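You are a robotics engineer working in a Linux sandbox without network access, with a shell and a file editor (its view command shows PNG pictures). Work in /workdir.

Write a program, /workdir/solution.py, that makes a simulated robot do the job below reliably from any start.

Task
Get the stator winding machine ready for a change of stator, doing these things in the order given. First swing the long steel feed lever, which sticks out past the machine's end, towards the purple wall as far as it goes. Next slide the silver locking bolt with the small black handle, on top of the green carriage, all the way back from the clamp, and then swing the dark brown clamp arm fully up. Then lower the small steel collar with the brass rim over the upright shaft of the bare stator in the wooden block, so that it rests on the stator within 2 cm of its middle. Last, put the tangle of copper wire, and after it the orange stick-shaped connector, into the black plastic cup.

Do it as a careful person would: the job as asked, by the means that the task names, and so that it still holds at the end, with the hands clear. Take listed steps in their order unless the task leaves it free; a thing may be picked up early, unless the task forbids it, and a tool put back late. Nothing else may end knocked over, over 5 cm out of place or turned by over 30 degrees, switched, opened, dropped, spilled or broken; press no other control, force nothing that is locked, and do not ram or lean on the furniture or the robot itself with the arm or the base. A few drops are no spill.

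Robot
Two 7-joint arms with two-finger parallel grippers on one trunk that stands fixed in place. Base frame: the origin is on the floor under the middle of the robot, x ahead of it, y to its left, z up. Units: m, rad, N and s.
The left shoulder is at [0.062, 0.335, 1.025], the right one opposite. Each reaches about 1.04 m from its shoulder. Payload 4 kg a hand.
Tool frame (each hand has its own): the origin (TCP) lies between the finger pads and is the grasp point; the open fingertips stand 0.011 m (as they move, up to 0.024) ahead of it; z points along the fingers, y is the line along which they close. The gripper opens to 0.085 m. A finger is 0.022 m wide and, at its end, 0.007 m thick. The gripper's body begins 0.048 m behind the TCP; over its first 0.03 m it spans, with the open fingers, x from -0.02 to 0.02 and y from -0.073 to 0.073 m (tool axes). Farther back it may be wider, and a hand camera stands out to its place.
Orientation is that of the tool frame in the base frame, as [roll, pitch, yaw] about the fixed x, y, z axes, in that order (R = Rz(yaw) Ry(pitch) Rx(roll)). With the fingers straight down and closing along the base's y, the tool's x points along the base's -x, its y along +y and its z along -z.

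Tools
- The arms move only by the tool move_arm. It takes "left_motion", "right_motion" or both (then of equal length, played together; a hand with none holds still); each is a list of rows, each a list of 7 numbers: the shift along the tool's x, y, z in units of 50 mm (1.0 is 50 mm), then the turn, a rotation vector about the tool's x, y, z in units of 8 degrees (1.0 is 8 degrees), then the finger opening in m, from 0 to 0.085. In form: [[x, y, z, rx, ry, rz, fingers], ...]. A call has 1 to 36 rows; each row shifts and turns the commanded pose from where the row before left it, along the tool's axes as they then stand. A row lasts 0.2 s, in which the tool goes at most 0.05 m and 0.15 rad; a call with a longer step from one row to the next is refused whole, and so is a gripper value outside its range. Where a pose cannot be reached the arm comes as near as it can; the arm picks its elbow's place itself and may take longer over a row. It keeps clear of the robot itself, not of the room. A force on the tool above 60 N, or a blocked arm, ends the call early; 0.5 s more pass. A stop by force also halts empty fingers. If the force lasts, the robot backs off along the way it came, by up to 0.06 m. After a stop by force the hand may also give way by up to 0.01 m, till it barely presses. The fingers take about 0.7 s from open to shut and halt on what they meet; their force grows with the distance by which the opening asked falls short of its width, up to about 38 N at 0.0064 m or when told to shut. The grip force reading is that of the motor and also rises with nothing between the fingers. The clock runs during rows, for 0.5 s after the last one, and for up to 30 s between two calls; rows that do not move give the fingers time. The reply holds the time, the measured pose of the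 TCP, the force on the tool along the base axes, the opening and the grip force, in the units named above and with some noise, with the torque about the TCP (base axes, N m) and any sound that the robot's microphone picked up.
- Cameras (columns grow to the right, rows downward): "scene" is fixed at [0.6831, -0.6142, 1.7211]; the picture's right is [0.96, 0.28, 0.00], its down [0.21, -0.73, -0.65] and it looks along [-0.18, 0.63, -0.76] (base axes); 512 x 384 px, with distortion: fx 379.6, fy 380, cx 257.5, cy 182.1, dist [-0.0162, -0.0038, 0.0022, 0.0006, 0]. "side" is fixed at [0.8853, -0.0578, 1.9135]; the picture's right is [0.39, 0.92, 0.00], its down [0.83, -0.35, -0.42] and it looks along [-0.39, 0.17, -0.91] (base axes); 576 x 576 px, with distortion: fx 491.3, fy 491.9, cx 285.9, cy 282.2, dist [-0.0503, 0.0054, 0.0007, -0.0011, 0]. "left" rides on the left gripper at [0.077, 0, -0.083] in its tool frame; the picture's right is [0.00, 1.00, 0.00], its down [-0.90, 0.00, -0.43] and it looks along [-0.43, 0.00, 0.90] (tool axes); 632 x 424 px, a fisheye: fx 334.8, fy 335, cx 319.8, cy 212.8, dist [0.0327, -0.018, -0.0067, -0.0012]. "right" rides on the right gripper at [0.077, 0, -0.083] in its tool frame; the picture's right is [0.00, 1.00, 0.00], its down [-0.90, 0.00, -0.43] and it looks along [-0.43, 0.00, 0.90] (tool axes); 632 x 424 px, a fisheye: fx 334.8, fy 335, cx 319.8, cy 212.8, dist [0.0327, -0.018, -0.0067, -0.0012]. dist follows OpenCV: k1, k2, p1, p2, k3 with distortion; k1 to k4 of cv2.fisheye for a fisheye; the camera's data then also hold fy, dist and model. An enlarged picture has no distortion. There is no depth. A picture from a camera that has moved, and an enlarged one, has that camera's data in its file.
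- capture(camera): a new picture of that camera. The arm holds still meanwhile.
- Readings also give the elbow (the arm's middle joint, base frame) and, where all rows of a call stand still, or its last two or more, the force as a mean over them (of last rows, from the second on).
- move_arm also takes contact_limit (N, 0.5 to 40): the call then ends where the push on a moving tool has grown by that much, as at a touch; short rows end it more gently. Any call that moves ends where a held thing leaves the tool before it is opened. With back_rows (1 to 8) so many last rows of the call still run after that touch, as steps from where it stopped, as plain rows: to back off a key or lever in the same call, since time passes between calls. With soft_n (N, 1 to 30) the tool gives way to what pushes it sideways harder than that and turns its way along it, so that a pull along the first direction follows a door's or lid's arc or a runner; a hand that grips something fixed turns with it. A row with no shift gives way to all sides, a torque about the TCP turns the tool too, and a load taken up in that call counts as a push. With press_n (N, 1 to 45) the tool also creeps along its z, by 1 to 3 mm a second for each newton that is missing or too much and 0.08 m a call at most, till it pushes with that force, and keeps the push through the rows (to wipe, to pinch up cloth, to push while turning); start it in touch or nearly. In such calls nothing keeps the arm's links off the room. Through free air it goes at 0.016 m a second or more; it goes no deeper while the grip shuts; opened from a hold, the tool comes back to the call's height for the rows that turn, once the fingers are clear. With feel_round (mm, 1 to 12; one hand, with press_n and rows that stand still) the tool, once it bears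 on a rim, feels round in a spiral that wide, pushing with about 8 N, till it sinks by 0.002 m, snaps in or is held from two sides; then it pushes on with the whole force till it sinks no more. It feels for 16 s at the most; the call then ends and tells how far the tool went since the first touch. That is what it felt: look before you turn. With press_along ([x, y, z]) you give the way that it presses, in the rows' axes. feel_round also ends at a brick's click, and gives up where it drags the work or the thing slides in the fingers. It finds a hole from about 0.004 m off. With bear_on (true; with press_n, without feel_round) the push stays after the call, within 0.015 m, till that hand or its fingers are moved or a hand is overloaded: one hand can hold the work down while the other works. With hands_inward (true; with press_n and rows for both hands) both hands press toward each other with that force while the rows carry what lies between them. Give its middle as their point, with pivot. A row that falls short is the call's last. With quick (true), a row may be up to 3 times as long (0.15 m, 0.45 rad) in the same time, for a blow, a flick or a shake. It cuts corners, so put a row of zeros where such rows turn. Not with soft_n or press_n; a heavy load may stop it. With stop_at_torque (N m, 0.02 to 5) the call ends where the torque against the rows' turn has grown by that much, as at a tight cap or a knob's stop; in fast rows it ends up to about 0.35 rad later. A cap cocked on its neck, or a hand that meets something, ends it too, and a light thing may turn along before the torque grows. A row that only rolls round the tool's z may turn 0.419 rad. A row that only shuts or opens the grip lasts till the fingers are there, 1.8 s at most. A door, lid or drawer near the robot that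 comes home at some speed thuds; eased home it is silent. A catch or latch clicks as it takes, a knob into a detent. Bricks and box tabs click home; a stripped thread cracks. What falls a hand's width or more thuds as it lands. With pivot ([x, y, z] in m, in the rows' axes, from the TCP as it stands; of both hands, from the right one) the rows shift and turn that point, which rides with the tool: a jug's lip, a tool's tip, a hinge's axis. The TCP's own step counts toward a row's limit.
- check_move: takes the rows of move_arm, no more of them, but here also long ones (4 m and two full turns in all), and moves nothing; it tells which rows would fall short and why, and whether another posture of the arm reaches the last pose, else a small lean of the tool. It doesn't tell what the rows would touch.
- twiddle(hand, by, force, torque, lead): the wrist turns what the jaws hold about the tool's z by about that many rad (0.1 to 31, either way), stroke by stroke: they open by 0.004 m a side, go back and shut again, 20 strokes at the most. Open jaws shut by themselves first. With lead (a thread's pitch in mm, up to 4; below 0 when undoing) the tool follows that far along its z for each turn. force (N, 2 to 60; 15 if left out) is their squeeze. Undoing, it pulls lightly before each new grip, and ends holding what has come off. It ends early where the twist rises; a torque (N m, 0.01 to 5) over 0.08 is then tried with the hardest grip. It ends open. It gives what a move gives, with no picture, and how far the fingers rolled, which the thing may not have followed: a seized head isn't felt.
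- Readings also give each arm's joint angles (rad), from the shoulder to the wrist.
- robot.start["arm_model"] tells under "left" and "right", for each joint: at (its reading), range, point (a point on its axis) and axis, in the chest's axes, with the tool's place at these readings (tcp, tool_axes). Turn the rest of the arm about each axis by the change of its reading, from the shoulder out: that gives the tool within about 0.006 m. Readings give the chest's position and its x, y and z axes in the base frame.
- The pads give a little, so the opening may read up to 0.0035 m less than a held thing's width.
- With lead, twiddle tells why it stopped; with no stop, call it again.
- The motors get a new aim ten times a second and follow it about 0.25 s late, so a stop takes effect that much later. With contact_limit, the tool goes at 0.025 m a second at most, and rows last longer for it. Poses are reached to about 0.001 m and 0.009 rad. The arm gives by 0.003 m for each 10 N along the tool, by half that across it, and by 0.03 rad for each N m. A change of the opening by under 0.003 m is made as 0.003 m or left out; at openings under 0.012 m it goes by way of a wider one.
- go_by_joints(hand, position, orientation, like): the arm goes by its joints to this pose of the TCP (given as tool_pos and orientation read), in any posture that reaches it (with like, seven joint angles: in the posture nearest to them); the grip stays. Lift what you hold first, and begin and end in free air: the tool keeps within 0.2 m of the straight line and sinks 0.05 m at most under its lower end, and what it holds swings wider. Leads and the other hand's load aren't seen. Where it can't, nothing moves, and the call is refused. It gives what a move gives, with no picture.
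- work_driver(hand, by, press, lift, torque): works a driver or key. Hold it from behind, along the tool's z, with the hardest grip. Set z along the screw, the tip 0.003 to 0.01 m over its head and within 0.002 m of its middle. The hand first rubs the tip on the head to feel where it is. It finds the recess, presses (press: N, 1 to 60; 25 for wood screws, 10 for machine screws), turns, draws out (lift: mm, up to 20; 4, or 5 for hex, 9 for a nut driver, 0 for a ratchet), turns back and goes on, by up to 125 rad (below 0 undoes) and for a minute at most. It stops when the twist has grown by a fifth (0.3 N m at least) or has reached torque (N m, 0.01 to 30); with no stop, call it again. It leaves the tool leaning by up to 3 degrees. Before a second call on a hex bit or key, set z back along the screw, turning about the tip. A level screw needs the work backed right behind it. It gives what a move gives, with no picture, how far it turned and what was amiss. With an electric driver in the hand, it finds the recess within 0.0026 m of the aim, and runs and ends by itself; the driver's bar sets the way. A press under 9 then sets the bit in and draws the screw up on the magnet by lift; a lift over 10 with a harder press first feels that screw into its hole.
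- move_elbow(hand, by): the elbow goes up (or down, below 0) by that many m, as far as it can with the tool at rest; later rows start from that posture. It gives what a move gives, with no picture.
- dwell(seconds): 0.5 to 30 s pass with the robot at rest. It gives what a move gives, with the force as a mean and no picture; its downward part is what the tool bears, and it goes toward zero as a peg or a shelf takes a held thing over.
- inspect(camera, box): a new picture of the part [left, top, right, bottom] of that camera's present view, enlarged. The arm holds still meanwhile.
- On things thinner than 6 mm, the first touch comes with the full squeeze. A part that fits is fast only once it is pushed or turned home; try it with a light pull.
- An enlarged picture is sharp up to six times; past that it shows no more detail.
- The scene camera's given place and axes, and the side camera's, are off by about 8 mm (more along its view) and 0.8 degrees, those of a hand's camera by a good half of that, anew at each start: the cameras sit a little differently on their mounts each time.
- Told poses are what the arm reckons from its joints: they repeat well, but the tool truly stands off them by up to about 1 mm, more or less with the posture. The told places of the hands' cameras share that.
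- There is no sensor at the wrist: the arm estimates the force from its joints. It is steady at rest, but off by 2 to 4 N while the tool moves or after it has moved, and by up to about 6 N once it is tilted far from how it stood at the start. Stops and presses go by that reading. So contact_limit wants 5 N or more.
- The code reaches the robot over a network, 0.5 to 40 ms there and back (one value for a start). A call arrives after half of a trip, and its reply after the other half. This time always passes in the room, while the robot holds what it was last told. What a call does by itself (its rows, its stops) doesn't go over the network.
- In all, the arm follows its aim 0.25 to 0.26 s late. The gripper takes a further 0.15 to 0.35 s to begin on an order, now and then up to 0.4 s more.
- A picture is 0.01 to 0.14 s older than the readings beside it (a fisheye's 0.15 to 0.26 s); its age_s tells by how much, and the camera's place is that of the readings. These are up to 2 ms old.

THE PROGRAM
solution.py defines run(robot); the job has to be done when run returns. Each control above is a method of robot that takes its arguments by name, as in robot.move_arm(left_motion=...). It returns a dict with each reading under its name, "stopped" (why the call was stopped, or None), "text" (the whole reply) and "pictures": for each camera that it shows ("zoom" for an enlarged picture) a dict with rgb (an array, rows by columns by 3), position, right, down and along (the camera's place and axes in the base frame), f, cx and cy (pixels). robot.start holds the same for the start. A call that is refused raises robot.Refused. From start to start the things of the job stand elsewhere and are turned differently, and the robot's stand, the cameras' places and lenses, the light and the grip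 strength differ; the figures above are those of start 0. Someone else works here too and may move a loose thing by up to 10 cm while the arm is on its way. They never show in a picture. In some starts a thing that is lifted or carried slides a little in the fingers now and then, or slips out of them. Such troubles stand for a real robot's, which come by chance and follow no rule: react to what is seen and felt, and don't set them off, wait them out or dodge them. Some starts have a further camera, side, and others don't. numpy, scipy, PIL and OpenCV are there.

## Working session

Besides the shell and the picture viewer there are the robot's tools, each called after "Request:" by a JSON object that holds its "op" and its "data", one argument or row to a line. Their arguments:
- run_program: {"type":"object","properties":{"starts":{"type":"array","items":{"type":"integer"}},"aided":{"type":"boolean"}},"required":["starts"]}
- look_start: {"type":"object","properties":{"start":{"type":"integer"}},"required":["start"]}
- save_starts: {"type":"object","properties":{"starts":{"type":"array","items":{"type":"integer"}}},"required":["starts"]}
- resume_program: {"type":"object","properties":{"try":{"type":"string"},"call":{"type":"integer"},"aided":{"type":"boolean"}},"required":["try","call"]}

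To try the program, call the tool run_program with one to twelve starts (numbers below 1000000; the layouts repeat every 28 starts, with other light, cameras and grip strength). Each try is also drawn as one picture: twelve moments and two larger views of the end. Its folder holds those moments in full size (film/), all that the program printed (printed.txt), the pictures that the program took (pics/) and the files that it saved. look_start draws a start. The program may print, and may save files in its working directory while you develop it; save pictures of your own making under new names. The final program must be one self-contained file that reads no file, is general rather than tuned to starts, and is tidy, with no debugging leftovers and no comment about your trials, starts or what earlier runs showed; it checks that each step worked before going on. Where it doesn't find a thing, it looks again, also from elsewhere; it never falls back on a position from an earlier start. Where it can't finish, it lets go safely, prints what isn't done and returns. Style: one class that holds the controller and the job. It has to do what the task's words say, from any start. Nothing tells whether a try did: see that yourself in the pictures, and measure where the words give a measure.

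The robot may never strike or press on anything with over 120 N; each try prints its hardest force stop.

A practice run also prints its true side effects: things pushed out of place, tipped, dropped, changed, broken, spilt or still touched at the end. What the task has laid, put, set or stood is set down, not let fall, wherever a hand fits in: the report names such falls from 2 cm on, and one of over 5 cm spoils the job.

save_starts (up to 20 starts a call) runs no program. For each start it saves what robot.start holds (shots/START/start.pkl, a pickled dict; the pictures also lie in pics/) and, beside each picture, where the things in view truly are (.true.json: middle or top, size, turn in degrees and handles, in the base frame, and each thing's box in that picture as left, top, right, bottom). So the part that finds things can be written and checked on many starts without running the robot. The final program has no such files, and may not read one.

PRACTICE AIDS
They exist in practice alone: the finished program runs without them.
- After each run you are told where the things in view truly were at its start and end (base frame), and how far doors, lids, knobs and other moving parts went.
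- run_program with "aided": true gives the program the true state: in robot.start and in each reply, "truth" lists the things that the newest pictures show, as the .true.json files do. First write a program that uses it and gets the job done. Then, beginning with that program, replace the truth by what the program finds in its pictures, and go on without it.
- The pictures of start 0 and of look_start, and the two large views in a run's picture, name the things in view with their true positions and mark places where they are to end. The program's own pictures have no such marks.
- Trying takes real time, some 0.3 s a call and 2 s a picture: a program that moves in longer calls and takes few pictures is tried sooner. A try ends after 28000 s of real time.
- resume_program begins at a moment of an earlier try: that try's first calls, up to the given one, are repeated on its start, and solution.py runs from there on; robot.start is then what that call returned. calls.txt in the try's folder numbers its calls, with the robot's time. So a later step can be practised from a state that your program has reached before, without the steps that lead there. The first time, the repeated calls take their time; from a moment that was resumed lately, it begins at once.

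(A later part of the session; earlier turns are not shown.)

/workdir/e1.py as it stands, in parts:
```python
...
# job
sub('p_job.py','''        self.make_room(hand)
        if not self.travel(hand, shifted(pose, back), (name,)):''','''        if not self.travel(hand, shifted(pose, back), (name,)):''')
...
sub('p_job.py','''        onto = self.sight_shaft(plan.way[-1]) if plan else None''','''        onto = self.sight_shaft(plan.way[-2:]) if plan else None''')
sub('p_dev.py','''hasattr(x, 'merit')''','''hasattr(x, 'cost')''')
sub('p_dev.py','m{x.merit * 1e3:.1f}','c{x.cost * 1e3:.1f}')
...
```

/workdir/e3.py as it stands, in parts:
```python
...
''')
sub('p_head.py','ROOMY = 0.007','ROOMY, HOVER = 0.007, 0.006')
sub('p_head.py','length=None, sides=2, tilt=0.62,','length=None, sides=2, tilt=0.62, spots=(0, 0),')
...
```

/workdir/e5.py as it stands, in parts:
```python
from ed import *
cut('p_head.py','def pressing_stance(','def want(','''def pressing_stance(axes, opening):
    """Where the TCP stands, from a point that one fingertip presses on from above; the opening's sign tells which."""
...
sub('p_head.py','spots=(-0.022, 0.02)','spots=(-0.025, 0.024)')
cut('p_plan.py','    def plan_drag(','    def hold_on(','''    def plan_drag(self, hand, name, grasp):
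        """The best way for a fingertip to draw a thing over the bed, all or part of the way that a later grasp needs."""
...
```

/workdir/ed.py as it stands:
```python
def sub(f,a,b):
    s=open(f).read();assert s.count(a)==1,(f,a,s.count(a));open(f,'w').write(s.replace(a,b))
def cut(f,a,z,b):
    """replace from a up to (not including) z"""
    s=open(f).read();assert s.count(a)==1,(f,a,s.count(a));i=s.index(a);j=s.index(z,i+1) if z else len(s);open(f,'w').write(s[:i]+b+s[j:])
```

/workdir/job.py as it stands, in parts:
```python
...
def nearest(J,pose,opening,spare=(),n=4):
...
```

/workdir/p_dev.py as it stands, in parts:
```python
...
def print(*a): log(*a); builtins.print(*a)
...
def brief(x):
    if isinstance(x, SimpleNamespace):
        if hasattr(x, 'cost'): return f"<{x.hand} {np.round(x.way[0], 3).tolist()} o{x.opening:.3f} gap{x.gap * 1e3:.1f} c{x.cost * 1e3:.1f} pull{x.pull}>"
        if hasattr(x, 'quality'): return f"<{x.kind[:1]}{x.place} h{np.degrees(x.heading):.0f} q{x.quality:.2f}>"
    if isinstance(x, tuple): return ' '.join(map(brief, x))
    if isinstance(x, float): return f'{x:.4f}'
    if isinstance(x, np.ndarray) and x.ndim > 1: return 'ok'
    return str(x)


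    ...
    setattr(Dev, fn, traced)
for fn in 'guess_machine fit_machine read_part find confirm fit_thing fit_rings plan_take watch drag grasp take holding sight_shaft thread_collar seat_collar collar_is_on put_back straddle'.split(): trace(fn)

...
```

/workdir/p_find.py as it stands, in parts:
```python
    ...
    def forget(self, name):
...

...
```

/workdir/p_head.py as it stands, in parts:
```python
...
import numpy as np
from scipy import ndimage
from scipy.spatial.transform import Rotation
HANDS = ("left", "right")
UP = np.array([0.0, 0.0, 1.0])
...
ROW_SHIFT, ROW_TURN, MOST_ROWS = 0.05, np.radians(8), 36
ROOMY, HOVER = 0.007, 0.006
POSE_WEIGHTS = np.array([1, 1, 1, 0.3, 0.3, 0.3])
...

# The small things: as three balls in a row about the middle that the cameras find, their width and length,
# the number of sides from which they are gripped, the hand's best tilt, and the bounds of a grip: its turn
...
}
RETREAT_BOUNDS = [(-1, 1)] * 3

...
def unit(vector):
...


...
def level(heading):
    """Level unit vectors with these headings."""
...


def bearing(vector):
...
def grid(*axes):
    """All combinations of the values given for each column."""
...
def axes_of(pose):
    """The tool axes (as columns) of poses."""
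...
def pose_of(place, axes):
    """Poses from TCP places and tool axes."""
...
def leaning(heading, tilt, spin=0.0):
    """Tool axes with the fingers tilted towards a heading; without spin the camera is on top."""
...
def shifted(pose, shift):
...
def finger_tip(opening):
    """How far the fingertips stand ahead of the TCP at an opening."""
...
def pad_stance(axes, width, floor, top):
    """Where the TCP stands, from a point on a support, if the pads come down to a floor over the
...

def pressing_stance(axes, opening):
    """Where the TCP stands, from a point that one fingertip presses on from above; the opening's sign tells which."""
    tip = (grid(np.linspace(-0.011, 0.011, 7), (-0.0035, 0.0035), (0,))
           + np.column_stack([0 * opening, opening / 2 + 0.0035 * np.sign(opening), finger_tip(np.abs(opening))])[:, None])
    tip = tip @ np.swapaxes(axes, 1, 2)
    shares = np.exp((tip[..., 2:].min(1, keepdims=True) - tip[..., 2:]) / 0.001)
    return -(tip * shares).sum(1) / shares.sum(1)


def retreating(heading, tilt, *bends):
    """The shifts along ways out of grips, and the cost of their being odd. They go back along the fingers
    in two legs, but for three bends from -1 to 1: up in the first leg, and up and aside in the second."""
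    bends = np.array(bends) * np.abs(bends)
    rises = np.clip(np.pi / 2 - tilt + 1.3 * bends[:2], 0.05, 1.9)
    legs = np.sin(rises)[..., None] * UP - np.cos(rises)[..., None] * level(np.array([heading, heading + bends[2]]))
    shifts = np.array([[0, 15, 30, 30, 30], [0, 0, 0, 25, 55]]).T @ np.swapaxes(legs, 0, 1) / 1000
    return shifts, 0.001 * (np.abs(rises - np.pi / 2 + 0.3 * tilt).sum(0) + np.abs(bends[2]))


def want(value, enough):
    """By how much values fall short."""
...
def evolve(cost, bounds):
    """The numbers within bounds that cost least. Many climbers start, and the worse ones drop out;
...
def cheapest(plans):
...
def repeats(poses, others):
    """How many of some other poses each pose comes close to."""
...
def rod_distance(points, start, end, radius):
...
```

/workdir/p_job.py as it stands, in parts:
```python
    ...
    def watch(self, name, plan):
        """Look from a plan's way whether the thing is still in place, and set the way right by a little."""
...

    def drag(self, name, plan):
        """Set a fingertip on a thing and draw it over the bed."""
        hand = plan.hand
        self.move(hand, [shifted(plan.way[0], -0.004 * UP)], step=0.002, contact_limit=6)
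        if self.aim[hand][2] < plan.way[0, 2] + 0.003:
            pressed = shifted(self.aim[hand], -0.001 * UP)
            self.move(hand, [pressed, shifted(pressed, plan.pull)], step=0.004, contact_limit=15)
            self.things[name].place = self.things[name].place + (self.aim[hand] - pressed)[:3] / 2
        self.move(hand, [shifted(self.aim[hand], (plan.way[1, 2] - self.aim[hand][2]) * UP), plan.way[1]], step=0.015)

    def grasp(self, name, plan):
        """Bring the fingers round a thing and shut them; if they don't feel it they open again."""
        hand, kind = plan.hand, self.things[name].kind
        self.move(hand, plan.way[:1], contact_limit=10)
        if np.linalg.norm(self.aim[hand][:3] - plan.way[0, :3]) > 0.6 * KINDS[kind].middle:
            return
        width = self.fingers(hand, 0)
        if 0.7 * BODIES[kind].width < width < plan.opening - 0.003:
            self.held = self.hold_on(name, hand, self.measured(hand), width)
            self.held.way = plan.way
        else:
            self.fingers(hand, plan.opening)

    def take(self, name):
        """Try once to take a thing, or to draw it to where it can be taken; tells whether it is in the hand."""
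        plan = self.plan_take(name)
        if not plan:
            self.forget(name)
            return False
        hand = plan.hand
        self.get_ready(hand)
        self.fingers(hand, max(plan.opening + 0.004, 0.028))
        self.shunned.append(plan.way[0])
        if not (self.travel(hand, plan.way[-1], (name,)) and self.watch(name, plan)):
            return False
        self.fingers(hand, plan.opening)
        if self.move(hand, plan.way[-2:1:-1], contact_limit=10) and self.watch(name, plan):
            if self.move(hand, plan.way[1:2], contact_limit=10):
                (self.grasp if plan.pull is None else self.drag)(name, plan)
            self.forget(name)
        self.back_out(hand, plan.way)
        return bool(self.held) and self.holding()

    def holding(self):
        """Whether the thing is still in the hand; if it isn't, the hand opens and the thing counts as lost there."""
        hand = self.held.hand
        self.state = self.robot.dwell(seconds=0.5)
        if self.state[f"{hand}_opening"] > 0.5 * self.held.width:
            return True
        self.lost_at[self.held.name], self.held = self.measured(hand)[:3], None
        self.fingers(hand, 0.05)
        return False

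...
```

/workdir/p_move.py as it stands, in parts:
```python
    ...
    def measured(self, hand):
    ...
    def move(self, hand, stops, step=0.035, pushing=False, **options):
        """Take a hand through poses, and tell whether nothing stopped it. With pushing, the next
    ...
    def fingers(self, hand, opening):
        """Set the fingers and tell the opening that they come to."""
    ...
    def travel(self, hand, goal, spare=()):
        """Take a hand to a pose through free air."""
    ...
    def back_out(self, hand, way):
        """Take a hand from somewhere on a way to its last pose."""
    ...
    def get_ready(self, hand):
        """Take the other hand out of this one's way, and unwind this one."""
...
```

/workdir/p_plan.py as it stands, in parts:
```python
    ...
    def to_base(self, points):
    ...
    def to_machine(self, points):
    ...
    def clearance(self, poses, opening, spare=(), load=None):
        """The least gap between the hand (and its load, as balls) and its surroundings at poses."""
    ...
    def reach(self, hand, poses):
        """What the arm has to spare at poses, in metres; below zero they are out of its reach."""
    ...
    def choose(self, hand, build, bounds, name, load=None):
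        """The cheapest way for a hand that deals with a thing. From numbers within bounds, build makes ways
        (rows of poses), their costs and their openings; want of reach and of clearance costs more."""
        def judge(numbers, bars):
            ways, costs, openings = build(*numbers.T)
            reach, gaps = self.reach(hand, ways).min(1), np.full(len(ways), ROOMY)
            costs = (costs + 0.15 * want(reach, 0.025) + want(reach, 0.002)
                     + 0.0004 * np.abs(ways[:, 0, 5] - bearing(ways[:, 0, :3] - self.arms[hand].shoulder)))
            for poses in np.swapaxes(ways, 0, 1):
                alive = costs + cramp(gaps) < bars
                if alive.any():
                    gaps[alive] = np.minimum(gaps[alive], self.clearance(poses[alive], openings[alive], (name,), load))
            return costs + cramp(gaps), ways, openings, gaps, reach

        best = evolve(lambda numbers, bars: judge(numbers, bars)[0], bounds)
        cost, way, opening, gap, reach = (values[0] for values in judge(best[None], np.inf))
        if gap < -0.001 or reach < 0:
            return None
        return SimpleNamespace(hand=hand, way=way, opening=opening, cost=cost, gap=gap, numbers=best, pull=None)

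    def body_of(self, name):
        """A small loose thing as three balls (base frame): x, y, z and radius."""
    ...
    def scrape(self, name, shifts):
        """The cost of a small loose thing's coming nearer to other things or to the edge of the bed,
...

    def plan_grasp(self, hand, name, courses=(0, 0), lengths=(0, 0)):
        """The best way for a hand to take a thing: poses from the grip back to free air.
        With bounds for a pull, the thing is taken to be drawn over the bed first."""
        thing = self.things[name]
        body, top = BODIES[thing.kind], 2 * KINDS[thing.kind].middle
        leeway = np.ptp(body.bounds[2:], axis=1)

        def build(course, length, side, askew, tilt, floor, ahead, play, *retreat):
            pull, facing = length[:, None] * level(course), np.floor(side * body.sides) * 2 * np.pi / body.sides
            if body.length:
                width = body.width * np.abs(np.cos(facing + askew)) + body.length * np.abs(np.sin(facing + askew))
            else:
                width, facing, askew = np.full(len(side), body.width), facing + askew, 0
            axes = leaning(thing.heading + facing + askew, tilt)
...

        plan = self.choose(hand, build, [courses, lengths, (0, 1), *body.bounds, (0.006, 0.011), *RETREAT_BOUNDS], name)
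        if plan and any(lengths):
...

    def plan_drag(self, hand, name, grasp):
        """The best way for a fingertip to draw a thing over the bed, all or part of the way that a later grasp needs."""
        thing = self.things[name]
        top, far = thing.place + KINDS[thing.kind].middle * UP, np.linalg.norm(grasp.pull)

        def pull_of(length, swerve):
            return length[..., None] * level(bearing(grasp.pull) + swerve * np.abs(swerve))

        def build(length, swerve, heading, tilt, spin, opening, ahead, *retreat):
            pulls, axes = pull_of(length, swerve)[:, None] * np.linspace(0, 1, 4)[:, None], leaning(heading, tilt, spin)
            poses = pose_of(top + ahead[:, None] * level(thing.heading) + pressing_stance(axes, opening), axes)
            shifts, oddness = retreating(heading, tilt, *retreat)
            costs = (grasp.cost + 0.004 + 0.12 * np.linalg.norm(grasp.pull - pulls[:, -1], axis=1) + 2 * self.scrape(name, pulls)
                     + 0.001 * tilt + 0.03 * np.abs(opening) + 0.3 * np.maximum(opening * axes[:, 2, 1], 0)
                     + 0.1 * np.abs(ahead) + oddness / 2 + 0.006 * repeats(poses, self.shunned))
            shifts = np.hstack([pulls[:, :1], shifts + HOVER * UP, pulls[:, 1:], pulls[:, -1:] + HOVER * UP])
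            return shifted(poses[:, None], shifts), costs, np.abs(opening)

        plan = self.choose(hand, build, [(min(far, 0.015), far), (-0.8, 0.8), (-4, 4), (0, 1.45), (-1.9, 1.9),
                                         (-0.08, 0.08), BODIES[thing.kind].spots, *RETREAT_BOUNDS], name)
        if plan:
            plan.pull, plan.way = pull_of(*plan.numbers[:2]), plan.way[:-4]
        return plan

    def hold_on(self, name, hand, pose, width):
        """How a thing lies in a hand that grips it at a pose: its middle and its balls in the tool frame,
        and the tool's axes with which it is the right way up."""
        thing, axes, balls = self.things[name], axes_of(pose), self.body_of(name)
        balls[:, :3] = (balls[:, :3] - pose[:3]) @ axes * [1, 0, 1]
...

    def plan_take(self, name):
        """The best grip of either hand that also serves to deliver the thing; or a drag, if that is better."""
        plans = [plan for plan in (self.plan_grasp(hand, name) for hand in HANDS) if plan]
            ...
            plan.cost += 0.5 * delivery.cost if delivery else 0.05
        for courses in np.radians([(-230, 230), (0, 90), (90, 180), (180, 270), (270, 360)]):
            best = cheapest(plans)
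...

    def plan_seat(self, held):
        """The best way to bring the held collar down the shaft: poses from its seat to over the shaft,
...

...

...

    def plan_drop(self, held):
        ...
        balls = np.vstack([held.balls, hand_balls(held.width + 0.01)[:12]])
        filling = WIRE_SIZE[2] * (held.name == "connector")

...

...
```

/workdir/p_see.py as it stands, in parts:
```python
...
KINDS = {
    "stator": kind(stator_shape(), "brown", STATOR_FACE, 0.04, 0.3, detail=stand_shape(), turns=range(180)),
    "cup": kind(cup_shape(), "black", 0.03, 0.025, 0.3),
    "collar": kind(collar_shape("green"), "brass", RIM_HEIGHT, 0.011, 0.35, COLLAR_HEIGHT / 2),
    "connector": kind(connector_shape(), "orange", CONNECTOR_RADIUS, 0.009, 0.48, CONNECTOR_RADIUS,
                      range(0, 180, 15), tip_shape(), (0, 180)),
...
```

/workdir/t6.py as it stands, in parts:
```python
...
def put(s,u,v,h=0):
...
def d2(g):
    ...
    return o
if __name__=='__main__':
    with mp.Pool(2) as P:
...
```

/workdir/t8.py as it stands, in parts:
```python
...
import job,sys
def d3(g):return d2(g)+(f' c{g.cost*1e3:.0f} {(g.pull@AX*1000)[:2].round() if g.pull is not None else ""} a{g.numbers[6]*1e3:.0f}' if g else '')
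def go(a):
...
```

```bash
cd /workdir && python3 - <<'EOF'
from ed import *
cut('p_head.py','def pressing_stance','def retreating','''def touching_stance(axes, opening, towards, depth):
    """Where the TCP stands, from the place at which the fingertips' lowest part, so deep, touches
    something in a direction; and how the touch spreads about that place."""
    x, side, thickness, back = grid(np.linspace(-0.011, 0.011, 5), (-1, 1), (0, 0.007), np.linspace(0, 0.024, 7)).T
    tips = np.stack(np.broadcast_arrays(x, side * (opening[:, None] / 2 + thickness), finger_tip(opening)[:, None] - back), -1)
    tips = tips @ np.swapaxes(axes, 1, 2)
    lowest = tips[..., 2].min(1, keepdims=True)
    lead = tips @ towards - 2 * want(lowest + depth, tips[..., 2]) ** 0.5
    shares = np.exp((lead - lead.max(1, keepdims=True)) / 0.001)
    shares /= shares.sum(1, keepdims=True)
    touch = (tips[..., :2] * shares[..., None]).sum(1)
    spread = np.sqrt((((tips[..., :2] - touch[:, None]) ** 2).sum(-1) * shares).sum(1))
    return -np.hstack([touch, lowest]), spread


''')
sub('p_head.py','2 * want(lowest + depth, tips[..., 2]) ** 0.5','5 * want(lowest + depth, tips[..., 2])')
sub('p_head.py','ROOMY, HOVER = 0.007, 0.006','ROOMY = 0.007')
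cut('p_head.py','# The small things: as three','RETREAT_BOUNDS','''# The small things: as three balls in a row about the middle that the cameras find; their width and length;
# the number of sides from which they are gripped; the hand's best tilt; how far a move over the bed may
# stray from their own axes; and the bounds of a grip: its turn from such a side, its tilt, how high the
# pads end over the support, and how far ahead of the middle.
BODIES = {
    "collar": SimpleNamespace(balls=(-0.001, 0, 0.002), radius=0.016, width=0.025, length=None, sides=2, tilt=0.62, stray=0.8,
                              bounds=[(-1.6, 1.6), (0.0, 1.4), (0.008, 0.018), (-0.004, 0.002)]),
    "fallen collar": SimpleNamespace(balls=(-0.01, 0, 0.006), radius=0.015, width=0.025, length=0.022, sides=1, tilt=-0.5, stray=0.15,
                                     bounds=[(-0.1, 0.1), (-0.8, -0.1), (0.002, 0.005), (0.009, 0.011)]),
    "wire": SimpleNamespace(balls=(-0.009, 0, 0.009), radius=0.007, width=0.022, length=0.032, sides=4, tilt=0.15, stray=0.8,
                            bounds=[(-0.4, 0.4), (-0.4, 1.4), (0.0015, 0.004), (-0.004, 0.004)]),
    "connector": SimpleNamespace(balls=(-0.033, -0.005, 0.022), radius=0.0065, width=0.013, length=0.022, sides=2, tilt=0.2, stray=0.15,
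                                 bounds=[(-0.25, 0.25), (-0.4, 1.45), (0.0015, 0.004), (-0.024, 0.024)]),
}
''')
cut('p_plan.py','    def plan_drag','    def hold_on','''    def plan_drag(self, hand, name, grasp):
        """The best way for the fingertips to move a thing over the bed, all or part of the way that a later grasp needs.
        The rough wire is drawn along by its top; other things are pushed from behind."""
        thing, body, far, course = self.things[name], self.body_of(name), np.linalg.norm(grasp.pull), unit(grasp.pull)
        middle = KINDS[thing.kind].middle
        if name == "wire":
            slack, towards, touch = 0.0, -UP, thing.place + (middle - 0.002) * UP
        else:
            slack, behind = 0.005, (body[:, 3] - (body[:, :3] - thing.place) @ course).max()
            towards, touch = course, thing.place - (behind + slack) * course + (0.0015 - middle) * UP

        def build(length, heading, tilt, spin, opening, *retreat):
            axes, opening = leaning(heading, tilt, spin), np.maximum(opening, 0)
            stance, spread = touching_stance(axes, opening, towards, 0.006)
            poses = pose_of(touch + stance, axes)
            shifts, oddness = retreating(heading, tilt, *retreat)
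            strokes = np.outer(length + slack, np.linspace(0.25, 1, 4))[..., None] * course
            brush = want(rod_distance(touch + shifts[:, 1:], *body[::2, :3], body[0, 3]), 0.006).sum(1)
            costs = (grasp.cost + 0.004 + 0.12 * (far - length) + 0.001 * tilt + 0.03 * opening + oddness / 2 + 2 * brush
                     + want(spread, 0.005) + want(0.009, spread) + 0.006 * repeats(poses, self.shunned))
            return shifted(poses[:, None], np.hstack([shifts, strokes, strokes[:, -1:] + shifts[:, 1:2]])), costs, opening

        plan = self.choose(hand, build, [(min(far, 0.015), far), (-4, 4), (0, 1.45), (-1.9, 1.9), (-0.03, 0.08), *RETREAT_BOUNDS], name)
        if plan:
            plan.pull, plan.way = (plan.numbers[0] + slack) * course, plan.way[:-5]
        return plan

''')
cut('p_plan.py','        for courses in np.radians','    def plan_seat','''        if not plans or cheapest(plans).cost > 0.012:
            ways = self.things[name].heading + np.arange(4) * np.pi / 2
            stray = BODIES[self.things[name].kind].stray
            grasps = [cheapest(self.plan_grasp(hand, name, (way - stray, way + stray), (0.01, 0.11)) for hand in HANDS)
                      for way in ways]
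            for grasp in sorted(filter(None, grasps), key=lambda grasp: grasp.cost):
                if not plans or grasp.cost + 0.006 < cheapest(plans).cost:
                    plans += filter(None, (self.plan_drag(hand, name, grasp) for hand in HANDS))
        return cheapest(plans)

''')
cut('p_job.py','    def drag(self','    def grasp','''    def drag(self, name, plan):
        """Bring the fingertips to a thing and move it over the bed."""
        hand, start = plan.hand, plan.way[0]
        self.move(hand, [start], step=0.003, contact_limit=12)
        if np.linalg.norm(self.aim[hand][:3] - start[:3]) < 0.005:
            self.move(hand, [shifted(start, plan.pull)], step=0.004, contact_limit=15)
            self.things[name].place = self.things[name].place + (self.aim[hand] - start)[:3] * [1, 1, 0]
            self.move(hand, [self.aim[hand] + plan.way[1] - start, plan.way[1]], step=0.015)

''')
EOF
cat > t7.py <<'EOF'
from t6 import *
import sys
def d3(g):return d2(g)+(f' c{g.cost*1e3:.0f} {(g.pull@AX*1000)[:2].round() if g.pull is not None else ""}' if g else '')
def go(a):
    w=put(*a);t=time.time();o=f'{a} '
    for _ in range(4):
        g=w.plan_take('connector');o+=' | '+d3(g)
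        if not g or g.pull is None:break
        w.things['connector'].place=w.things['connector'].place+g.pull-0.005*unit(g.pull)
    return o+' %.0fs'%(time.time()-t)
if __name__=='__main__':
    with mp.Pool(2) as P:
        for l in P.imap(go,eval(sys.argv[1])):print(l,flush=True)
EOF
time python3 t7.py "[(s,0.005,v) for s in(20,17) for v in(0.037,0.05,0.06,0.09,0.105,0.12)]"
```

```text
(20, 0.005, 0.037)  |      -       26s
(20, 0.005, 0.05)  |      -       27s
(20, 0.005, 0.06)  | l -76/ 6/  61 o62 g-1 c44 [-20.   3.] |      -       57s
(20, 0.005, 0.09)  | l-128/22/ -60 o49 g1 c38 [-20.  -2.] | l-145/27/ -48 o37 g2 c35 [-20.  -1.] | r   6/72/   0 o23 g1 c31  98s
(20, 0.005, 0.105)  | l-133/ 3/  51 o13 g4 c31 [-20.  -3.] | l-163/14/  82 o0 g3 c29 [-20.  -3.] | r  14/78/   0 o28 g1 c30  94s
(20, 0.005, 0.12)  | l-161/13/  82 o35 g6 c35 [-26.  -3.] | l   5/54/ -90 o0 g7 c31 [21.  3.] | l-162/15/  83 o44 g5 c32 [-28.  -3.] | l   5/55/-109 o0 g7 c30 [28.  4.] 144s
(17, 0.005, 0.037)  |      -       24s
(17, 0.005, 0.05)  |      -       23s
(17, 0.005, 0.06)  |      -       26s
(17, 0.005, 0.09)  |      -       27s
(17, 0.005, 0.105)  |      -       29s
(17, 0.005, 0.12)  | r  64/22/  15 o0 g-0 c35 [-34.  -5.] | r  95/19/ -13 o0 g-1 c32 [-20.  -2.] | r  14/64/   0 o27 g7 c16  84s
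real	6m4.142s
user	10m34.055s
sys	0m26.724s
```

```bash
cd /workdir && cp p_plan.py p_plan_push.py && cp p_head.py p_head_push.py && python3 - <<'EOF'
from ed import *
cut('p_head.py','def touching_stance','def retreating','')
cut('p_head.py','# The small things: as three','RETREAT_BOUNDS','''# The small things: as three balls in a row about the middle that the cameras find; their width and length;
# the number of sides from which they are gripped; the hand's best tilt; and the bounds of a grip that lifts
# them and of a pinch that only slides them: the turn from such a side, the tilt, how high the pads end
# over the support, and how far ahead of the middle.
BODIES = {
    "collar": SimpleNamespace(balls=(-0.001, 0, 0.002), radius=0.016, width=0.025, length=None, sides=2, tilt=0.62,
                              grip=[(-1.6, 1.6), (0.0, 1.4), (0.008, 0.018), (-0.004, 0.002)],
                              pinch=[(-1.6, 1.6), (-0.6, 1.4), (0.008, 0.024), (-0.007, 0.007)]),
    "fallen collar": SimpleNamespace(balls=(-0.01, 0, 0.006), radius=0.015, width=0.025, length=0.022, sides=1, tilt=-0.5,
                                     grip=[(-0.1, 0.1), (-0.8, -0.1), (0.002, 0.005), (0.009, 0.011)]),
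    "wire": SimpleNamespace(balls=(-0.009, 0, 0.009), radius=0.007, width=0.022, length=0.032, sides=4, tilt=0.15,
                            grip=[(-0.4, 0.4), (-0.4, 1.4), (0.0015, 0.004), (-0.004, 0.004)],
                            pinch=[(-0.6, 0.6), (-0.6, 1.4), (0.0015, 0.006), (-0.012, 0.012)]),
    "connector": SimpleNamespace(balls=(-0.033, -0.005, 0.022), radius=0.0065, width=0.013, length=0.022, sides=2, tilt=0.2,
                                 grip=[(-0.25, 0.25), (-0.4, 1.45), (0.0015, 0.004), (-0.024, 0.024)],
                                 pinch=[(-0.8, 0.8), (-0.4, 1.45), (0.0015, 0.004), (-0.04, 0.02)]),
}
''')
cut('p_plan.py','    def plan_grasp','    def hold_on','''    def grips_on(self, name, side, askew, tilt, floor, ahead):
        """The poses of grips on a small loose thing, and how wide it is in them."""
        thing = self.things[name]
        body, middle = BODIES[thing.kind], KINDS[thing.kind].middle
        facing = np.floor(side * body.sides) * 2 * np.pi / body.sides
        if body.length:
            width = body.width * np.abs(np.cos(facing + askew)) + body.length * np.abs(np.sin(facing + askew))
        else:
            width, facing, askew = np.full(len(side), body.width), facing + askew, 0
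        axes = leaning(thing.heading + facing + askew, tilt)
        spots = thing.place - middle * UP + ahead[:, None] * level(thing.heading + facing)
        return pose_of(spots + pad_stance(axes, body.width, floor, 2 * middle), axes), width

    def plan_grasp(self, hand, name, courses=(0, 0), lengths=(0, 0)):
        """The best way for a hand to take a thing: poses from the grip back to free air.
        With bounds for a pull, the thing is taken to be drawn over the bed first."""
        body = BODIES[self.things[name].kind]
        leeway = np.ptp(body.grip[2:], axis=1)

        def build(course, length, side, askew, tilt, floor, ahead, play, *retreat):
            pull, (poses, width) = length[:, None] * level(course), self.grips_on(name, side, askew, tilt, floor, ahead)
            poses = shifted(poses, pull)
            shifts, oddness = retreating(poses[:, 5], tilt, *retreat)
            journey = np.hstack([pull[:, None] * np.linspace(0, 0.8, 5)[:, None], pull[:, None] + shifts])
            costs = (0.005 * np.abs(tilt - body.tilt) + 0.4 * (width - body.width) + 0.6 * want(play, 0.011)
                     + 0.004 * (floor - body.grip[2][0]) / leeway[0] + 0.008 * np.abs(ahead) / max(leeway[1], 0.012)
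                     + 0.04 * length + oddness + 2 * self.scrape(name, journey) + 0.006 * repeats(poses, self.shunned))
            return shifted(poses[:, None], shifts), costs, width + play

        plan = self.choose(hand, build, [courses, lengths, (0, 1), *body.grip, PLAY_BOUNDS, *RETREAT_BOUNDS], name)
        if plan and any(lengths):
            plan.pull = plan.numbers[1] * level(plan.numbers[0])
        return plan

    def plan_drag(self, hand, name, grasp):
        """The best way to pinch a thing and draw it over the bed, all or part of the way that a later grasp needs."""
        body, far = BODIES[self.things[name].kind], np.linalg.norm(grasp.pull)

        def pull_of(length, swerve):
            return length[..., None] * level(bearing(grasp.pull) + swerve * np.abs(swerve))

        def build(length, swerve, side, askew, tilt, floor, ahead, play, *retreat):
            pulls = pull_of(length, swerve)[:, None] * np.linspace(0, 1, 4)[:, None]
            poses, width = self.grips_on(name, side, askew, tilt, floor, ahead)
            shifts, oddness = retreating(poses[:, 5], tilt, *retreat)
            costs = (grasp.cost + 0.004 + 0.12 * np.linalg.norm(grasp.pull - pulls[:, -1], axis=1) + 2 * self.scrape(name, pulls)
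                     + 0.001 * np.abs(tilt) + 0.1 * (width - body.width) + 0.4 * want(play, 0.011) + 0.3 * floor
                     + 0.1 * np.abs(ahead) + oddness / 2 + 0.006 * repeats(poses, self.shunned))
            return shifted(poses[:, None], np.hstack([shifts, pulls[:, 1:], pulls[:, -1:] + shifts[:, 1:3]])), costs, width + play

        plan = self.choose(hand, build, [(min(far, 0.015), far), (-0.9, 0.9), (0, 1), *body.pinch, PLAY_BOUNDS, *RETREAT_BOUNDS], name)
        if plan:
            plan.pull, plan.way = pull_of(*plan.numbers[:2]), plan.way[:-5]
        return plan

''')
sub('p_head.py','RETREAT_BOUNDS = [(-1, 1)] * 3','PLAY_BOUNDS, RETREAT_BOUNDS = (0.006, 0.011), [(-1, 1)] * 3')
cut('p_plan.py','            ways = self.things[name].heading','            for grasp in sorted','''            grasps = [cheapest(self.plan_grasp(hand, name, courses, (0.01, 0.11)) for hand in HANDS)
                      for courses in np.radians([(0, 120), (120, 240), (240, 360)])]
''')
EOF
sed -i 's/+g.pull-0.005\*unit(g.pull)/+g.pull/' t7.py
time python3 t7.py "[(s,0.005,v) for s in(20,17) for v in(0.037,0.05,0.06,0.09,0.105,0.12)]"
```

```text
(20, 0.005, 0.037)  |      -       26s
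(20, 0.005, 0.05)  |      -       27s
(20, 0.005, 0.06)  |      -       41s
(20, 0.005, 0.09)  |      -       41s
(20, 0.005, 0.105)  |      -       40s
(20, 0.005, 0.12)  |      -       40s
(17, 0.005, 0.037)  |      -       21s
(17, 0.005, 0.05)  |      -       22s
(17, 0.005, 0.06)  |      -       27s
(17, 0.005, 0.09)  | r   2/80/   0 o24 g3 c30 [-80.  -9.] | r  -3/24/   0 o25 g7 c8  38s
(17, 0.005, 0.105)  | r  12/73/   0 o25 g-1 c38 [-80. -22.] | r   0/23/   0 o24 g6 c6  36s
(17, 0.005, 0.12)  |      -       28s
real	3m17.303s
user	6m6.299s
sys	0m17.334s
```

```bash
cd /workdir && cat > t11.py <<'EOF'
from t6 import *
for s,v,ask in((20,0.09,0),(20,0.06,-0.2),(17,0.06,-0.2)):
    w=put(s,0.005,v);print(s,v,'stand',w.to_machine(w.things['stator'].place))
    for tilt in(55,62,70,78):
        P,wd=w.grips_on('connector',*np.array([[0.1],[ask],[np.radians(tilt)],[0.0015],[-0.04]]))
        print(tilt,[round(w.reach(h,P)[0],3) for h in HANDS],[round(w.reach(h,shifted(P,-0.085*axes_of(P)[:,:,2]))[0],3) for h in HANDS],w.to_machine(P[0,:3]));nearest(w,P[0],0.022,('connector',),3)
EOF
python3 t11.py
```

```text
20 0.09 stand [-0.0438  0.2051  0.    ]
55 [np.float64(0.023), np.float64(0.016)] [np.float64(0.016), np.float64(0.008)] [-0.0462  0.09    0.0246]
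  gap -11.1 ball [ -7. -59. -69.   8.] at [-106.  149.   58.]
  gap -11.1 ball [  7. -59. -69.   8.] at [-98. 149.  70.]
  gap -3.8 ball [  7. -51. -55.   8.] at [-87. 141.  62.]
62 [np.float64(0.021), np.float64(0.013)] [np.float64(0.014), np.float64(0.004)] [-0.046   0.09    0.0227]
  gap -11.1 ball [  7. -59. -69.   8.] at [-103.  149.   61.]
  gap -11.1 ball [ -7. -59. -69.   8.] at [-110.  149.   49.]
  gap -3.8 ball [  7. -51. -55.   8.] at [-91. 141.  55.]
70 [np.float64(0.019), np.float64(0.011)] [np.float64(0.012), np.float64(0.001)] [-0.0447  0.09    0.0202]
  gap -11.1 ball [  7. -59. -69.   8.] at [-107.  149.   50.]
  gap -11.1 ball [ -7. -59. -69.   8.] at [-112.  149.   37.]
  gap -3.8 ball [  7. -51. -55.   8.] at [-94. 141.  46.]
78 [np.float64(0.018), np.float64(0.012)] [np.float64(0.01), np.float64(0.001)] [-0.0423  0.09    0.0174]
  gap -11.1 ball [ -7. -59. -69.   8.] at [-111.  149.   25.]
  gap -11.1 ball [  7. -59. -69.   8.] at [-108.  149.   38.]
  gap -3.8 ball [ -7. -51. -55.   8.] at [-97. 141.  22.]
20 0.06 stand [-0.0438  0.2051  0.    ]
55 [np.float64(0.023), np.float64(0.015)] [np.float64(0.016), np.float64(0.006)] [-0.0459  0.0622  0.0246]
  gap -9.4 ball [  7.  51. -55.   8.] at [-96.  20.  62.]
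  gap -6.6 ball [  7.  44. -41.   8.] at [-83.  25.  54.]
  gap -5.0 ball [ -7.  44. -41.   8.] at [-91.  27.  42.]
62 [np.float64(0.021), np.float64(0.012)] [np.float64(0.013), np.float64(0.001)] [-0.0458  0.0622  0.0227]
  gap -6.0 ball [  7.  44. -41.   8.] at [-87.  26.  48.]
  gap -5.4 ball [  7.  51. -55.   8.] at [-100.   21.   55.]
  gap -4.6 ball [ -7.  44. -41.   8.] at [-93.  27.  36.]
70 [np.float64(0.019), np.float64(0.01)] [np.float64(0.011), np.float64(-0.002)] [-0.0445  0.0619  0.0202]
  gap -5.6 ball [  7.  44. -41.   8.] at [-88.  26.  41.]
  gap -4.6 ball [ -7.  44. -41.   8.] at [-93.  27.  28.]
  gap -2.8 ball [  7.  51. -55.   8.] at [-103.   21.   46.]
78 [np.float64(0.018), np.float64(0.01)] [np.float64(0.009), np.float64(-0.002)] [-0.0422  0.0615  0.0174]
  gap -5.6 ball [  7.  44. -41.   8.] at [-89.  26.  33.]
  gap -5.0 ball [ -7.  44. -41.   8.] at [-91.  27.  19.]
  gap -2.1 ball [  7.  51. -55.   8.] at [-103.   21.   36.]
17 0.06 stand [-0.0078  0.2044  0.    ]
55 [np.float64(-0.004), np.float64(0.007)] [np.float64(-0.018), np.float64(0.0)] [-0.0459  0.0622  0.0246]
  gap -9.4 ball [  7.  51. -55.   8.] at [-96.  20.  62.]
  gap -6.6 ball [  7.  44. -41.   8.] at [-83.  25.  54.]
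  gap -5.0 ball [ -7.  44. -41.   8.] at [-91.  27.  42.]
62 [np.float64(-0.006), np.float64(0.005)] [np.float64(-0.02), np.float64(-0.004)] [-0.0458  0.0622  0.0227]
  gap -6.0 ball [  7.  44. -41.   8.] at [-87.  26.  48.]
  gap -5.4 ball [  7.  51. -55.   8.] at [-100.   21.   55.]
  gap -4.6 ball [ -7.  44. -41.   8.] at [-93.  27.  36.]
70 [np.float64(-0.01), np.float64(0.003)] [np.float64(-0.025), np.float64(-0.007)] [-0.0445  0.0619  0.0202]
  gap -5.6 ball [  7.  44. -41.   8.] at [-88.  26.  41.]
  gap -4.6 ball [ -7.  44. -41.   8.] at [-93.  27.  28.]
  gap -2.8 ball [  7.  51. -55.   8.] at [-103.   21.   46.]
78 [np.float64(-0.016), np.float64(0.004)] [np.float64(-0.032), np.float64(-0.006)] [-0.0422  0.0615  0.0174]
  gap -5.6 ball [  7.  44. -41.   8.] at [-89.  26.  33.]
  gap -5.0 ball [ -7.  44. -41.   8.] at [-91.  27.  19.]
  gap -2.1 ball [  7.  51. -55.   8.] at [-103.   21.   36.]
```

```bash
cd /workdir && cat > t11.py <<'EOF'
from t6 import *
s=open('p_head_push.py').read();exec(s[s.index('def touching_stance'):s.index('def retreating')])
def go(a):
    s,v=a
    w=put(s,0.005,v);course=-AX[:,0];o=f'{a}'
    for tipu in(0.038,0.02,0.005,-0.01,-0.025):
        def cost(n,_):
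            h,t,sp,op,dv=n.T;axes=leaning(h,t,sp);op=np.maximum(op,0)
            st,spread=touching_stance(axes,op,course,0.006)
            P=pose_of(w.to_base(np.column_stack([0*dv+tipu,v+dv,0*dv+0.0015]))+st,axes);cost.P=P
            cost.g=w.clearance(P,op,('connector',));cost.r=np.maximum(*[w.reach(h,P) for h in HANDS])
            return -np.minimum(cost.g,0.007)+want(cost.r,0.002)+0.3*want(spread,0.004)+want(0.009,spread)
        b=evolve(cost,[(-4,4),(0,1.3),(-1.9,1.9),(-0.03,0.08),(-0.004,0.004)]);cost(b[None],0)
        o+=f' | {tipu*1e3:.0f}: '+d2(SimpleNamespace(hand='x',way=cost.P,opening=max(b[3],0),gap=cost.g[0]))+f' r{cost.r[0]*1e3:.0f}'
    return o
if __name__=='__main__':
    with mp.Pool(2) as P:
        for l in P.imap(go,[(s,v) for s in(20,17) for v in(0.035,0.045,0.057,0.09,0.105,0.12)]):print(l,flush=True)
EOF
time python3 t11.py; cat > t10.py <<'EOF'
from t6 import *
def go(a):
    w=put(*a);G=SimpleNamespace(cost=0,pull=AX@[-0.085-a[1],0.075-a[2],0]);g=cheapest(w.plan_drag(h,'connector',G) for h in HANDS)
    return d2(g).replace(' ','')
if __name__=='__main__':
    with mp.Pool(2) as P:
        for s in(20,17):
            U=(-0.045,-0.03,-0.015,0,0.015)
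            for v in(0.035,0.047,0.06,0.075,0.09,0.105,0.12):print(s,v,' '.join('%22s'%x for x in P.map(go,[(s,u,v) for u in U])),flush=True)
EOF
time python3 t10.py
```

```text
(20, 0.035) | 38: x-100/ 8/  -2 o12 g-3 r2 | 20: x-137/17/  33 o0 g-2 r7 | 5: x-139/21/  30 o0 g-3 r18 | -10: x-119/27/ -65 o0 g-5 r45 | -25: x -17/61/ -84 o75 g2 r26
(20, 0.045) | 38: x -31/13/  20 o61 g0 r54 | 20: x -74/15/  39 o76 g1 r53 | 5: x -95/ 4/  77 o74 g-3 r36 | -10: x-153/34/  47 o2 g-3 r4 | -25: x -13/60/ -84 o75 g3 r26
(20, 0.057) | 38: x -79/ 9/  73 o32 g3 r43 | 20: x -93/10/  76 o36 g2 r49 | 5: x-159/ 8/ -34 o28 g0 r8 | -10: x  -1/73/ -48 o64 g-2 r24 | -25: x -11/64/ -57 o76 g4 r25
(20, 0.09) | 38: x-107/21/ 102 o42 g7 r53 | 20: x-122/56/  95 o13 g5 r40 | 5: x-159/29/ -29 o30 g3 r8 | -10: x-149/59/  68 o14 g-1 r55 | -25: x  -6/59/ -81 o71 g5 r25
(20, 0.105) | 38: x-124/27/  79 o9 g7 r49 | 20: x-141/30/  79 o0 g7 r54 | 5: x-152/38/  80 o0 g5 r56 | -10: x 163/11/ 109 o34 g4 r15 | -25: x   1/56/ -83 o50 g5 r26
(20, 0.12) | 38: x-177/ 7/  98 o0 g8 r25 | 20: x-178/11/  98 o16 g7 r20 | 5: x-176/10/  98 o80 g7 r25 | -10: x-176/14/  88 o67 g4 r23 | -25: x-180/35/  99 o58 g2 r2
(17, 0.035) | 38: x-155/ 7/  51 o0 g-1 r21 | 20: x-176/11/-105 o0 g-1 r9 | 5: x -92/21/ -89 o0 g-5 r46 | -10: x-130/32/ -53 o0 g-6 r51 | -25: x -17/62/ -83 o76 g2 r14
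(17, 0.045) | 38: x 120/ 6/ -43 o0 g-1 r23 | 20: x -94/ 7/  87 o30 g-0 r53 | 5: x-139/21/  30 o4 g-3 r25 | -10: x 163/19/  76 o80 g-2 r35 | -25: x -16/61/ -84 o75 g3 r16
(17, 0.057) | 38: x -19/18/  10 o25 g-0 r40 | 20: x -43/ 7/  37 o25 g0 r49 | 5: x-116/ 9/ 109 o26 g-1 r54 | -10: x  -4/73/ -46 o68 g-2 r10 | -25: x -22/61/ -78 o76 g4 r16
(17, 0.09) | 38: x-133/22/  94 o58 g4 r35 | 20: x -26/19/  64 o64 g2 r37 | 5: x -28/19/  65 o65 g2 r37 | -10: x -84/ 4/  99 o29 g-1 r50 | -25: x  -3/57/ -85 o71 g6 r11
(17, 0.105) | 38: x-143/54/  88 o26 g2 r53 | 20: x  -0/27/  40 o69 g3 r27 | 5: x 166/15/ 109 o54 g3 r7 | -10: x 157/21/ 107 o0 g0 r7 | -25: x   1/58/ -85 o52 g6 r11
(17, 0.12) | 38: x-176/11/  99 o52 g5 r2 | 20: x  59/23/  19 o14 g3 r50 | 5: x  67/22/  13 o19 g2 r51 | -10: x  97/22/ -16 o5 g2 r55 | -25: x   7/58/  81 o2 g3 r9
20 0.035                      -                      -                      -                      -                      -
20 0.047         l-12/63/0o23g2         l-14/66/0o25g1                      -                      -                      -
20 0.06         l-12/51/0o28g7         l-11/69/0o28g7        l-14/63/0o24g-0                      -                      -
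20 0.075          l-0/55/0o22g7          l-2/65/0o24g7          l-2/71/0o23g3         l-3/73/0o24g-1                      -
20 0.09          r13/38/0o29g7           r9/61/0o26g7           r8/70/0o25g5                      -                      -
20 0.105          r23/60/0o31g7          r21/68/0o31g6          r18/78/0o30g3                      -                      -
20 0.12          r33/58/0o30g0          r31/66/0o30g0                      -                      -                      -
17 0.035                      -                      -                      -                      -                      -
17 0.047          r-1/55/0o19g2        l-22/55/0o26g-0                      -                      -                      -
17 0.06         r-36/15/0o34g7         l-23/50/0o32g7         l-23/64/0o31g4                      -                      -
17 0.075         r-10/24/0o28g7         r-11/42/0o28g7          r-9/46/0o26g4         l-11/61/0o23g0                      -
17 0.09           r7/21/0o26g7           r3/39/0o25g7           r2/59/0o25g7           r2/66/0o24g4                      -
17 0.105          r18/23/0o30g7          r18/37/0o30g7          r15/70/0o28g7          r11/72/0o24g2                      -
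17 0.12          r46/21/0o35g3          r13/58/0o25g2          r19/64/0o27g1                      -                      -
real	0m31.883s
user	0m58.447s
sys	0m3.680s

real	4m52.382s
user	8m1.696s
sys	0m22.678s
```

```bash
cd /workdir && python3 - <<'EOF'
from ed import *
sub('p_head.py','def retreating(','''def pushing_stance(axes, opening, course):
    """Where the TCP stands, from the point of a support at which the fingertips push a low thing
    along a course; and how widely their touch spreads."""
    x, side, thickness, back = grid(np.linspace(-0.011, 0.011, 5), (-1, 1), (0, 0.007), np.linspace(0, 0.024, 7)).T
    opening = opening[:, None]
    tips = np.stack(np.broadcast_arrays(x, side * (opening / 2 + thickness), finger_tip(opening) - back), -1)
    tips = tips @ np.swapaxes(axes, 1, 2)
    floor = tips[..., 2].min(1, keepdims=True) - 0.0015
    lead = (tips * course[:, None]).sum(-1) - 5 * want(floor + 0.0075, tips[..., 2])
    shares = special.softmax(lead / 0.001, axis=1)[..., None]
    touch = (tips[..., :2] * shares).sum(1)
    return -np.hstack([touch, floor]), np.sqrt(((tips[..., :2] - touch[:, None]) ** 2 * shares).sum((1, 2)))


def retreating(''')
sub('p_head.py','from scipy import ndimage','from scipy import ndimage, special')
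cut('p_plan.py','    def plan_drag','    def hold_on','''    def drag_cost(self, name, grasp, pull):
        """The cost of moving a thing over the bed, all or part of the way that a later grasp needs."""
        return (grasp.cost + 0.004 + 0.12 * np.linalg.norm(grasp.pull - pull, axis=1)
                + 2 * self.scrape(name, pull[:, None] * np.linspace(0, 1, 4)[:, None]))

    def plan_slide(self, hand, name, grasp):
        """The best way to pinch a thing and slide it towards a grasp: poses from the pinch back to free air."""
        body, far = BODIES[self.things[name].kind], np.linalg.norm(grasp.pull)

        def build(length, course, side, askew, tilt, floor, ahead, play, *retreat):
            pull, (poses, width) = length[:, None] * level(course), self.grips_on(name, side, askew, tilt, floor, ahead)
            shifts, oddness = retreating(poses[:, 5], tilt, *retreat)
            costs = (self.drag_cost(name, grasp, pull) + 0.001 * np.abs(tilt) + 0.1 * (width - body.width) + 0.3 * floor
                     + 0.4 * want(play, 0.011) + 0.1 * np.abs(ahead) + oddness / 2 + 0.006 * repeats(poses, self.shunned))
            later = np.hstack([pull[:, None] * [[0.33], [0.67]], pull[:, None] + shifts])
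            return shifted(poses[:, None], np.hstack([shifts, later])), costs, width + play

        plan = self.choose(hand, build, [(min(far, 0.015), far), bearing(grasp.pull) + np.array([-0.8, 0.8]), (0, 1),
                                         *body.pinch, PLAY_BOUNDS, *RETREAT_BOUNDS], name)
        if plan:
            plan.act, plan.way, plan.pull = "slide", plan.way[:5], plan.numbers[0] * level(plan.numbers[1])
        return plan

    def plan_push(self, hand, name, grasp):
        """The best way to push a thing towards a grasp: poses from the end of the push back to free air."""
        thing, body, run_up = self.things[name], self.body_of(name), 0.005

        def build(length, heading_of_push, heading, tilt, spin, opening, *retreat):
            course, axes, opening = level(heading_of_push), leaning(heading, tilt, spin), np.maximum(opening, 0)
            behind = (body[:, 3] - course @ (body[:, :3] - thing.place).T).max(1, keepdims=True) + run_up
            spots = thing.place - behind * course - KINDS[thing.kind].middle * UP
            stance, spread = pushing_stance(axes, opening, course)
            poses, (shifts, oddness) = pose_of(spots + stance, axes), retreating(heading, tilt, *retreat)
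            brush = want(rod_distance(spots[:, None] + shifts[:, 1:], *body[::2, :3], body[0, 3]), 0.006).sum(1)
            askew = np.abs(np.sin(2 * (heading_of_push - thing.heading))) * bool(BODIES[thing.kind].length)
            costs = (self.drag_cost(name, grasp, length[:, None] * course) + 0.004 + 0.02 * askew ** 2 + 0.001 * tilt
                     + 0.03 * opening + oddness / 2 + 2 * brush + want(spread, 0.005) + want(0.009, spread)
                     + 0.006 * repeats(poses, self.shunned))
            strokes = np.outer(length + run_up, [1, 0.67, 0.33])[..., None] * course[:, None]
            return shifted(poses[:, None], np.hstack([strokes, shifts])), costs, opening

        plan = self.choose(hand, build, [(0.012, np.linalg.norm(grasp.pull) + 0.012), bearing(grasp.pull) + np.array([-0.8, 0.8]),
                                         (-4, 4), (0, 1.45), (-1.9, 1.9), (-0.03, 0.08), *RETREAT_BOUNDS], name)
        if plan:
            plan.act, plan.pull = "push", plan.numbers[0] * level(plan.numbers[1])
        return plan

''')
sub('p_plan.py','gap=gap, numbers=best, pull=None)','gap=gap, numbers=best)')
sub('p_plan.py','''        if plan and any(lengths):
            plan.pull = plan.numbers[1] * level(plan.numbers[0])
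''','''        if plan:
            plan.act, plan.pull = "lift", plan.numbers[1] * level(plan.numbers[0])
''')
cut('p_plan.py','            for grasp in sorted','    def plan_seat','''            grasps = sorted(filter(None, grasps), key=lambda grasp: grasp.cost)
            for plan_drag, grasp in itertools.product((self.plan_slide, self.plan_push), grasps):
                if not plans or grasp.cost + 0.008 < cheapest(plans).cost and cheapest(plans).gap < 0.003:
                    plans += filter(None, (plan_drag(hand, name, grasp) for hand in HANDS))
        return cheapest(plans)

''')
sub('p_plan.py','"""The best grip of either hand that also serves to deliver the thing; or a drag, if that is better."""','''"""The best grip of either hand that also serves to deliver the thing; or, if that is better,
        a way to move the thing over the bed first."""''')
cut('p_job.py','    def drag(self','    def holding','''    def grasp(self, name, plan):
        """Shut the fingers on a thing; if they don't feel it they open again."""
        width = self.fingers(plan.hand, 0)
        if 0.7 * BODIES[self.things[name].kind].width < width < plan.opening - 0.003:
            self.held = self.hold_on(name, plan.hand, self.measured(plan.hand), width)
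            self.held.way = plan.way
        else:
            self.fingers(plan.hand, plan.opening)

    def slide(self, plan):
        """Pinch a thing, draw it over the bed and let go."""
        hand, start = plan.hand, self.aim[plan.hand]
        if self.fingers(hand, 0) > 0.002:
            self.move(hand, [shifted(start, plan.pull)], contact_limit=15)
        self.fingers(hand, plan.opening)
        plan.way = shifted(plan.way, (self.aim[hand] - start)[:3])

    def take(self, name):
        """Try once to take a thing, or to move it to where it can be taken; tells whether it is in the hand."""
        plan = self.plan_take(name)
        if not plan:
            self.forget(name)
            return False
        hand = plan.hand
        self.get_ready(hand)
        self.fingers(hand, max(plan.opening + 0.004, 0.028))
        self.shunned.append(plan.way[-5])
        if not (self.travel(hand, plan.way[-1], (name,)) and self.watch(name, plan)):
            return False
        self.fingers(hand, plan.opening)
        if self.move(hand, plan.way[-2:-4:-1], contact_limit=10) and self.watch(name, plan):
            self.move(hand, plan.way[-4::-1], contact_limit=10)
            arrived = np.linalg.norm(self.aim[hand][:3] - plan.way[0, :3]) < 0.6 * KINDS[self.things[name].kind].middle
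            if arrived and plan.act == "lift":
                self.grasp(name, plan)
            elif arrived and plan.act == "slide":
                self.slide(plan)
            self.forget(name)
            self.lost_at[name] = self.lost_at[name] + arrived * plan.pull
        self.back_out(hand, plan.way)
        return bool(self.held) and self.holding()

''')
sub('p_dev.py','watch drag grasp','watch slide grasp')
sub('p_dev.py',"pull{x.pull}>","{x.act} {x.pull}>")
sub('t7.py','''f' c{g.cost*1e3:.0f} {(g.pull@AX*1000)[:2].round() if g.pull is not None else ""}\'''','''f' c{g.cost*1e3:.0f} {g.act} {(g.pull@AX*1000)[:2].round() if g.pull.any() else ""}\'''')
sub('t7.py','g.pull is None','g.act=="lift"')
sub('t2.py','g.pull is None','g.act=="lift"')
sub('t2.py','DRAG','{g.act}')
EOF
time python3 t7.py "[(s,0.005,v) for s in(20,17) for v in(0.037,0.047,0.06,0.09,0.105,0.12)]"
```

```text
(20, 0.005, 0.037)  |      -       34s
(20, 0.005, 0.047)  |      -       36s
(20, 0.005, 0.06)  | l-133/ 6/ -58 o48 g1 c45 push [-12.   1.] | l  -6/56/ -91 o0 g6 c38 push [12.  0.] | l-132/ 6/ -59 o47 g1 c48 push [-12.   1.] | l   1/46/ -68 o77 g7 c36 push [16. -0.] 160s
(20, 0.005, 0.09)  | r  22/64/ -63 o48 g3 c37 push [13.  1.] | r  -4/61/ -81 o71 g3 c37 push [12. -0.] | l-118/30/ 107 o41 g0 c42 push [ 2. 12.] | l -63/ 7/ -14 o54 g7 c41 push [-13.  -3.] 171s
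(20, 0.005, 0.105)  | l   8/53/ -89 o50 g3 c34 push [12.  0.] | l-141/ 4/  59 o1 g5 c36 push [-21.  -4.] | r  21/63/ -49 o27 g6 c33 push [12.  1.] | l-140/ 4/  59 o0 g4 c35 push [-12.  -2.] 156s
(20, 0.005, 0.12)  | l-162/10/  92 o31 g7 c33 push [-13.  -1.] | r  32/70/  26 o2 g7 c32 push [12.  0.] | l-123/ 4/  43 o80 g6 c35 push [-12.   0.] | r  14/57/-109 o0 g7 c34 push [12.  1.] 150s
(17, 0.005, 0.037)  |      -       21s
(17, 0.005, 0.047)  |      -       22s
(17, 0.005, 0.06)  | r -21/ 0/  18 o21 g-1 c41 push [-12.  -1.] | l -19/65/   0 o27 g2 c34 slide [-46.  38.] | r   7/51/   0 o27 g7 c15 lift  72s
(17, 0.005, 0.09)  | r   2/72/   0 o24 g4 c31 slide [-73. -22.] | r -14/41/   0 o29 g7 c14 lift  33s
(17, 0.005, 0.105)  | r  12/71/   0 o25 g-1 c38 slide [-79. -21.] | r   2/22/   0 o25 g7 c6 lift  37s
(17, 0.005, 0.12)  | r  56/24/  20 o0 g2 c37 push [-12.  -0.] | r  66/22/  11 o0 g2 c31 push [-15.  -0.] | r  13/66/   0 o26 g3 c28 slide [-53. -11.] | r   6/17/   0 o26 g7 c6 lift  87s
real	8m49.928s
user	15m45.618s
sys	0m32.194s
```

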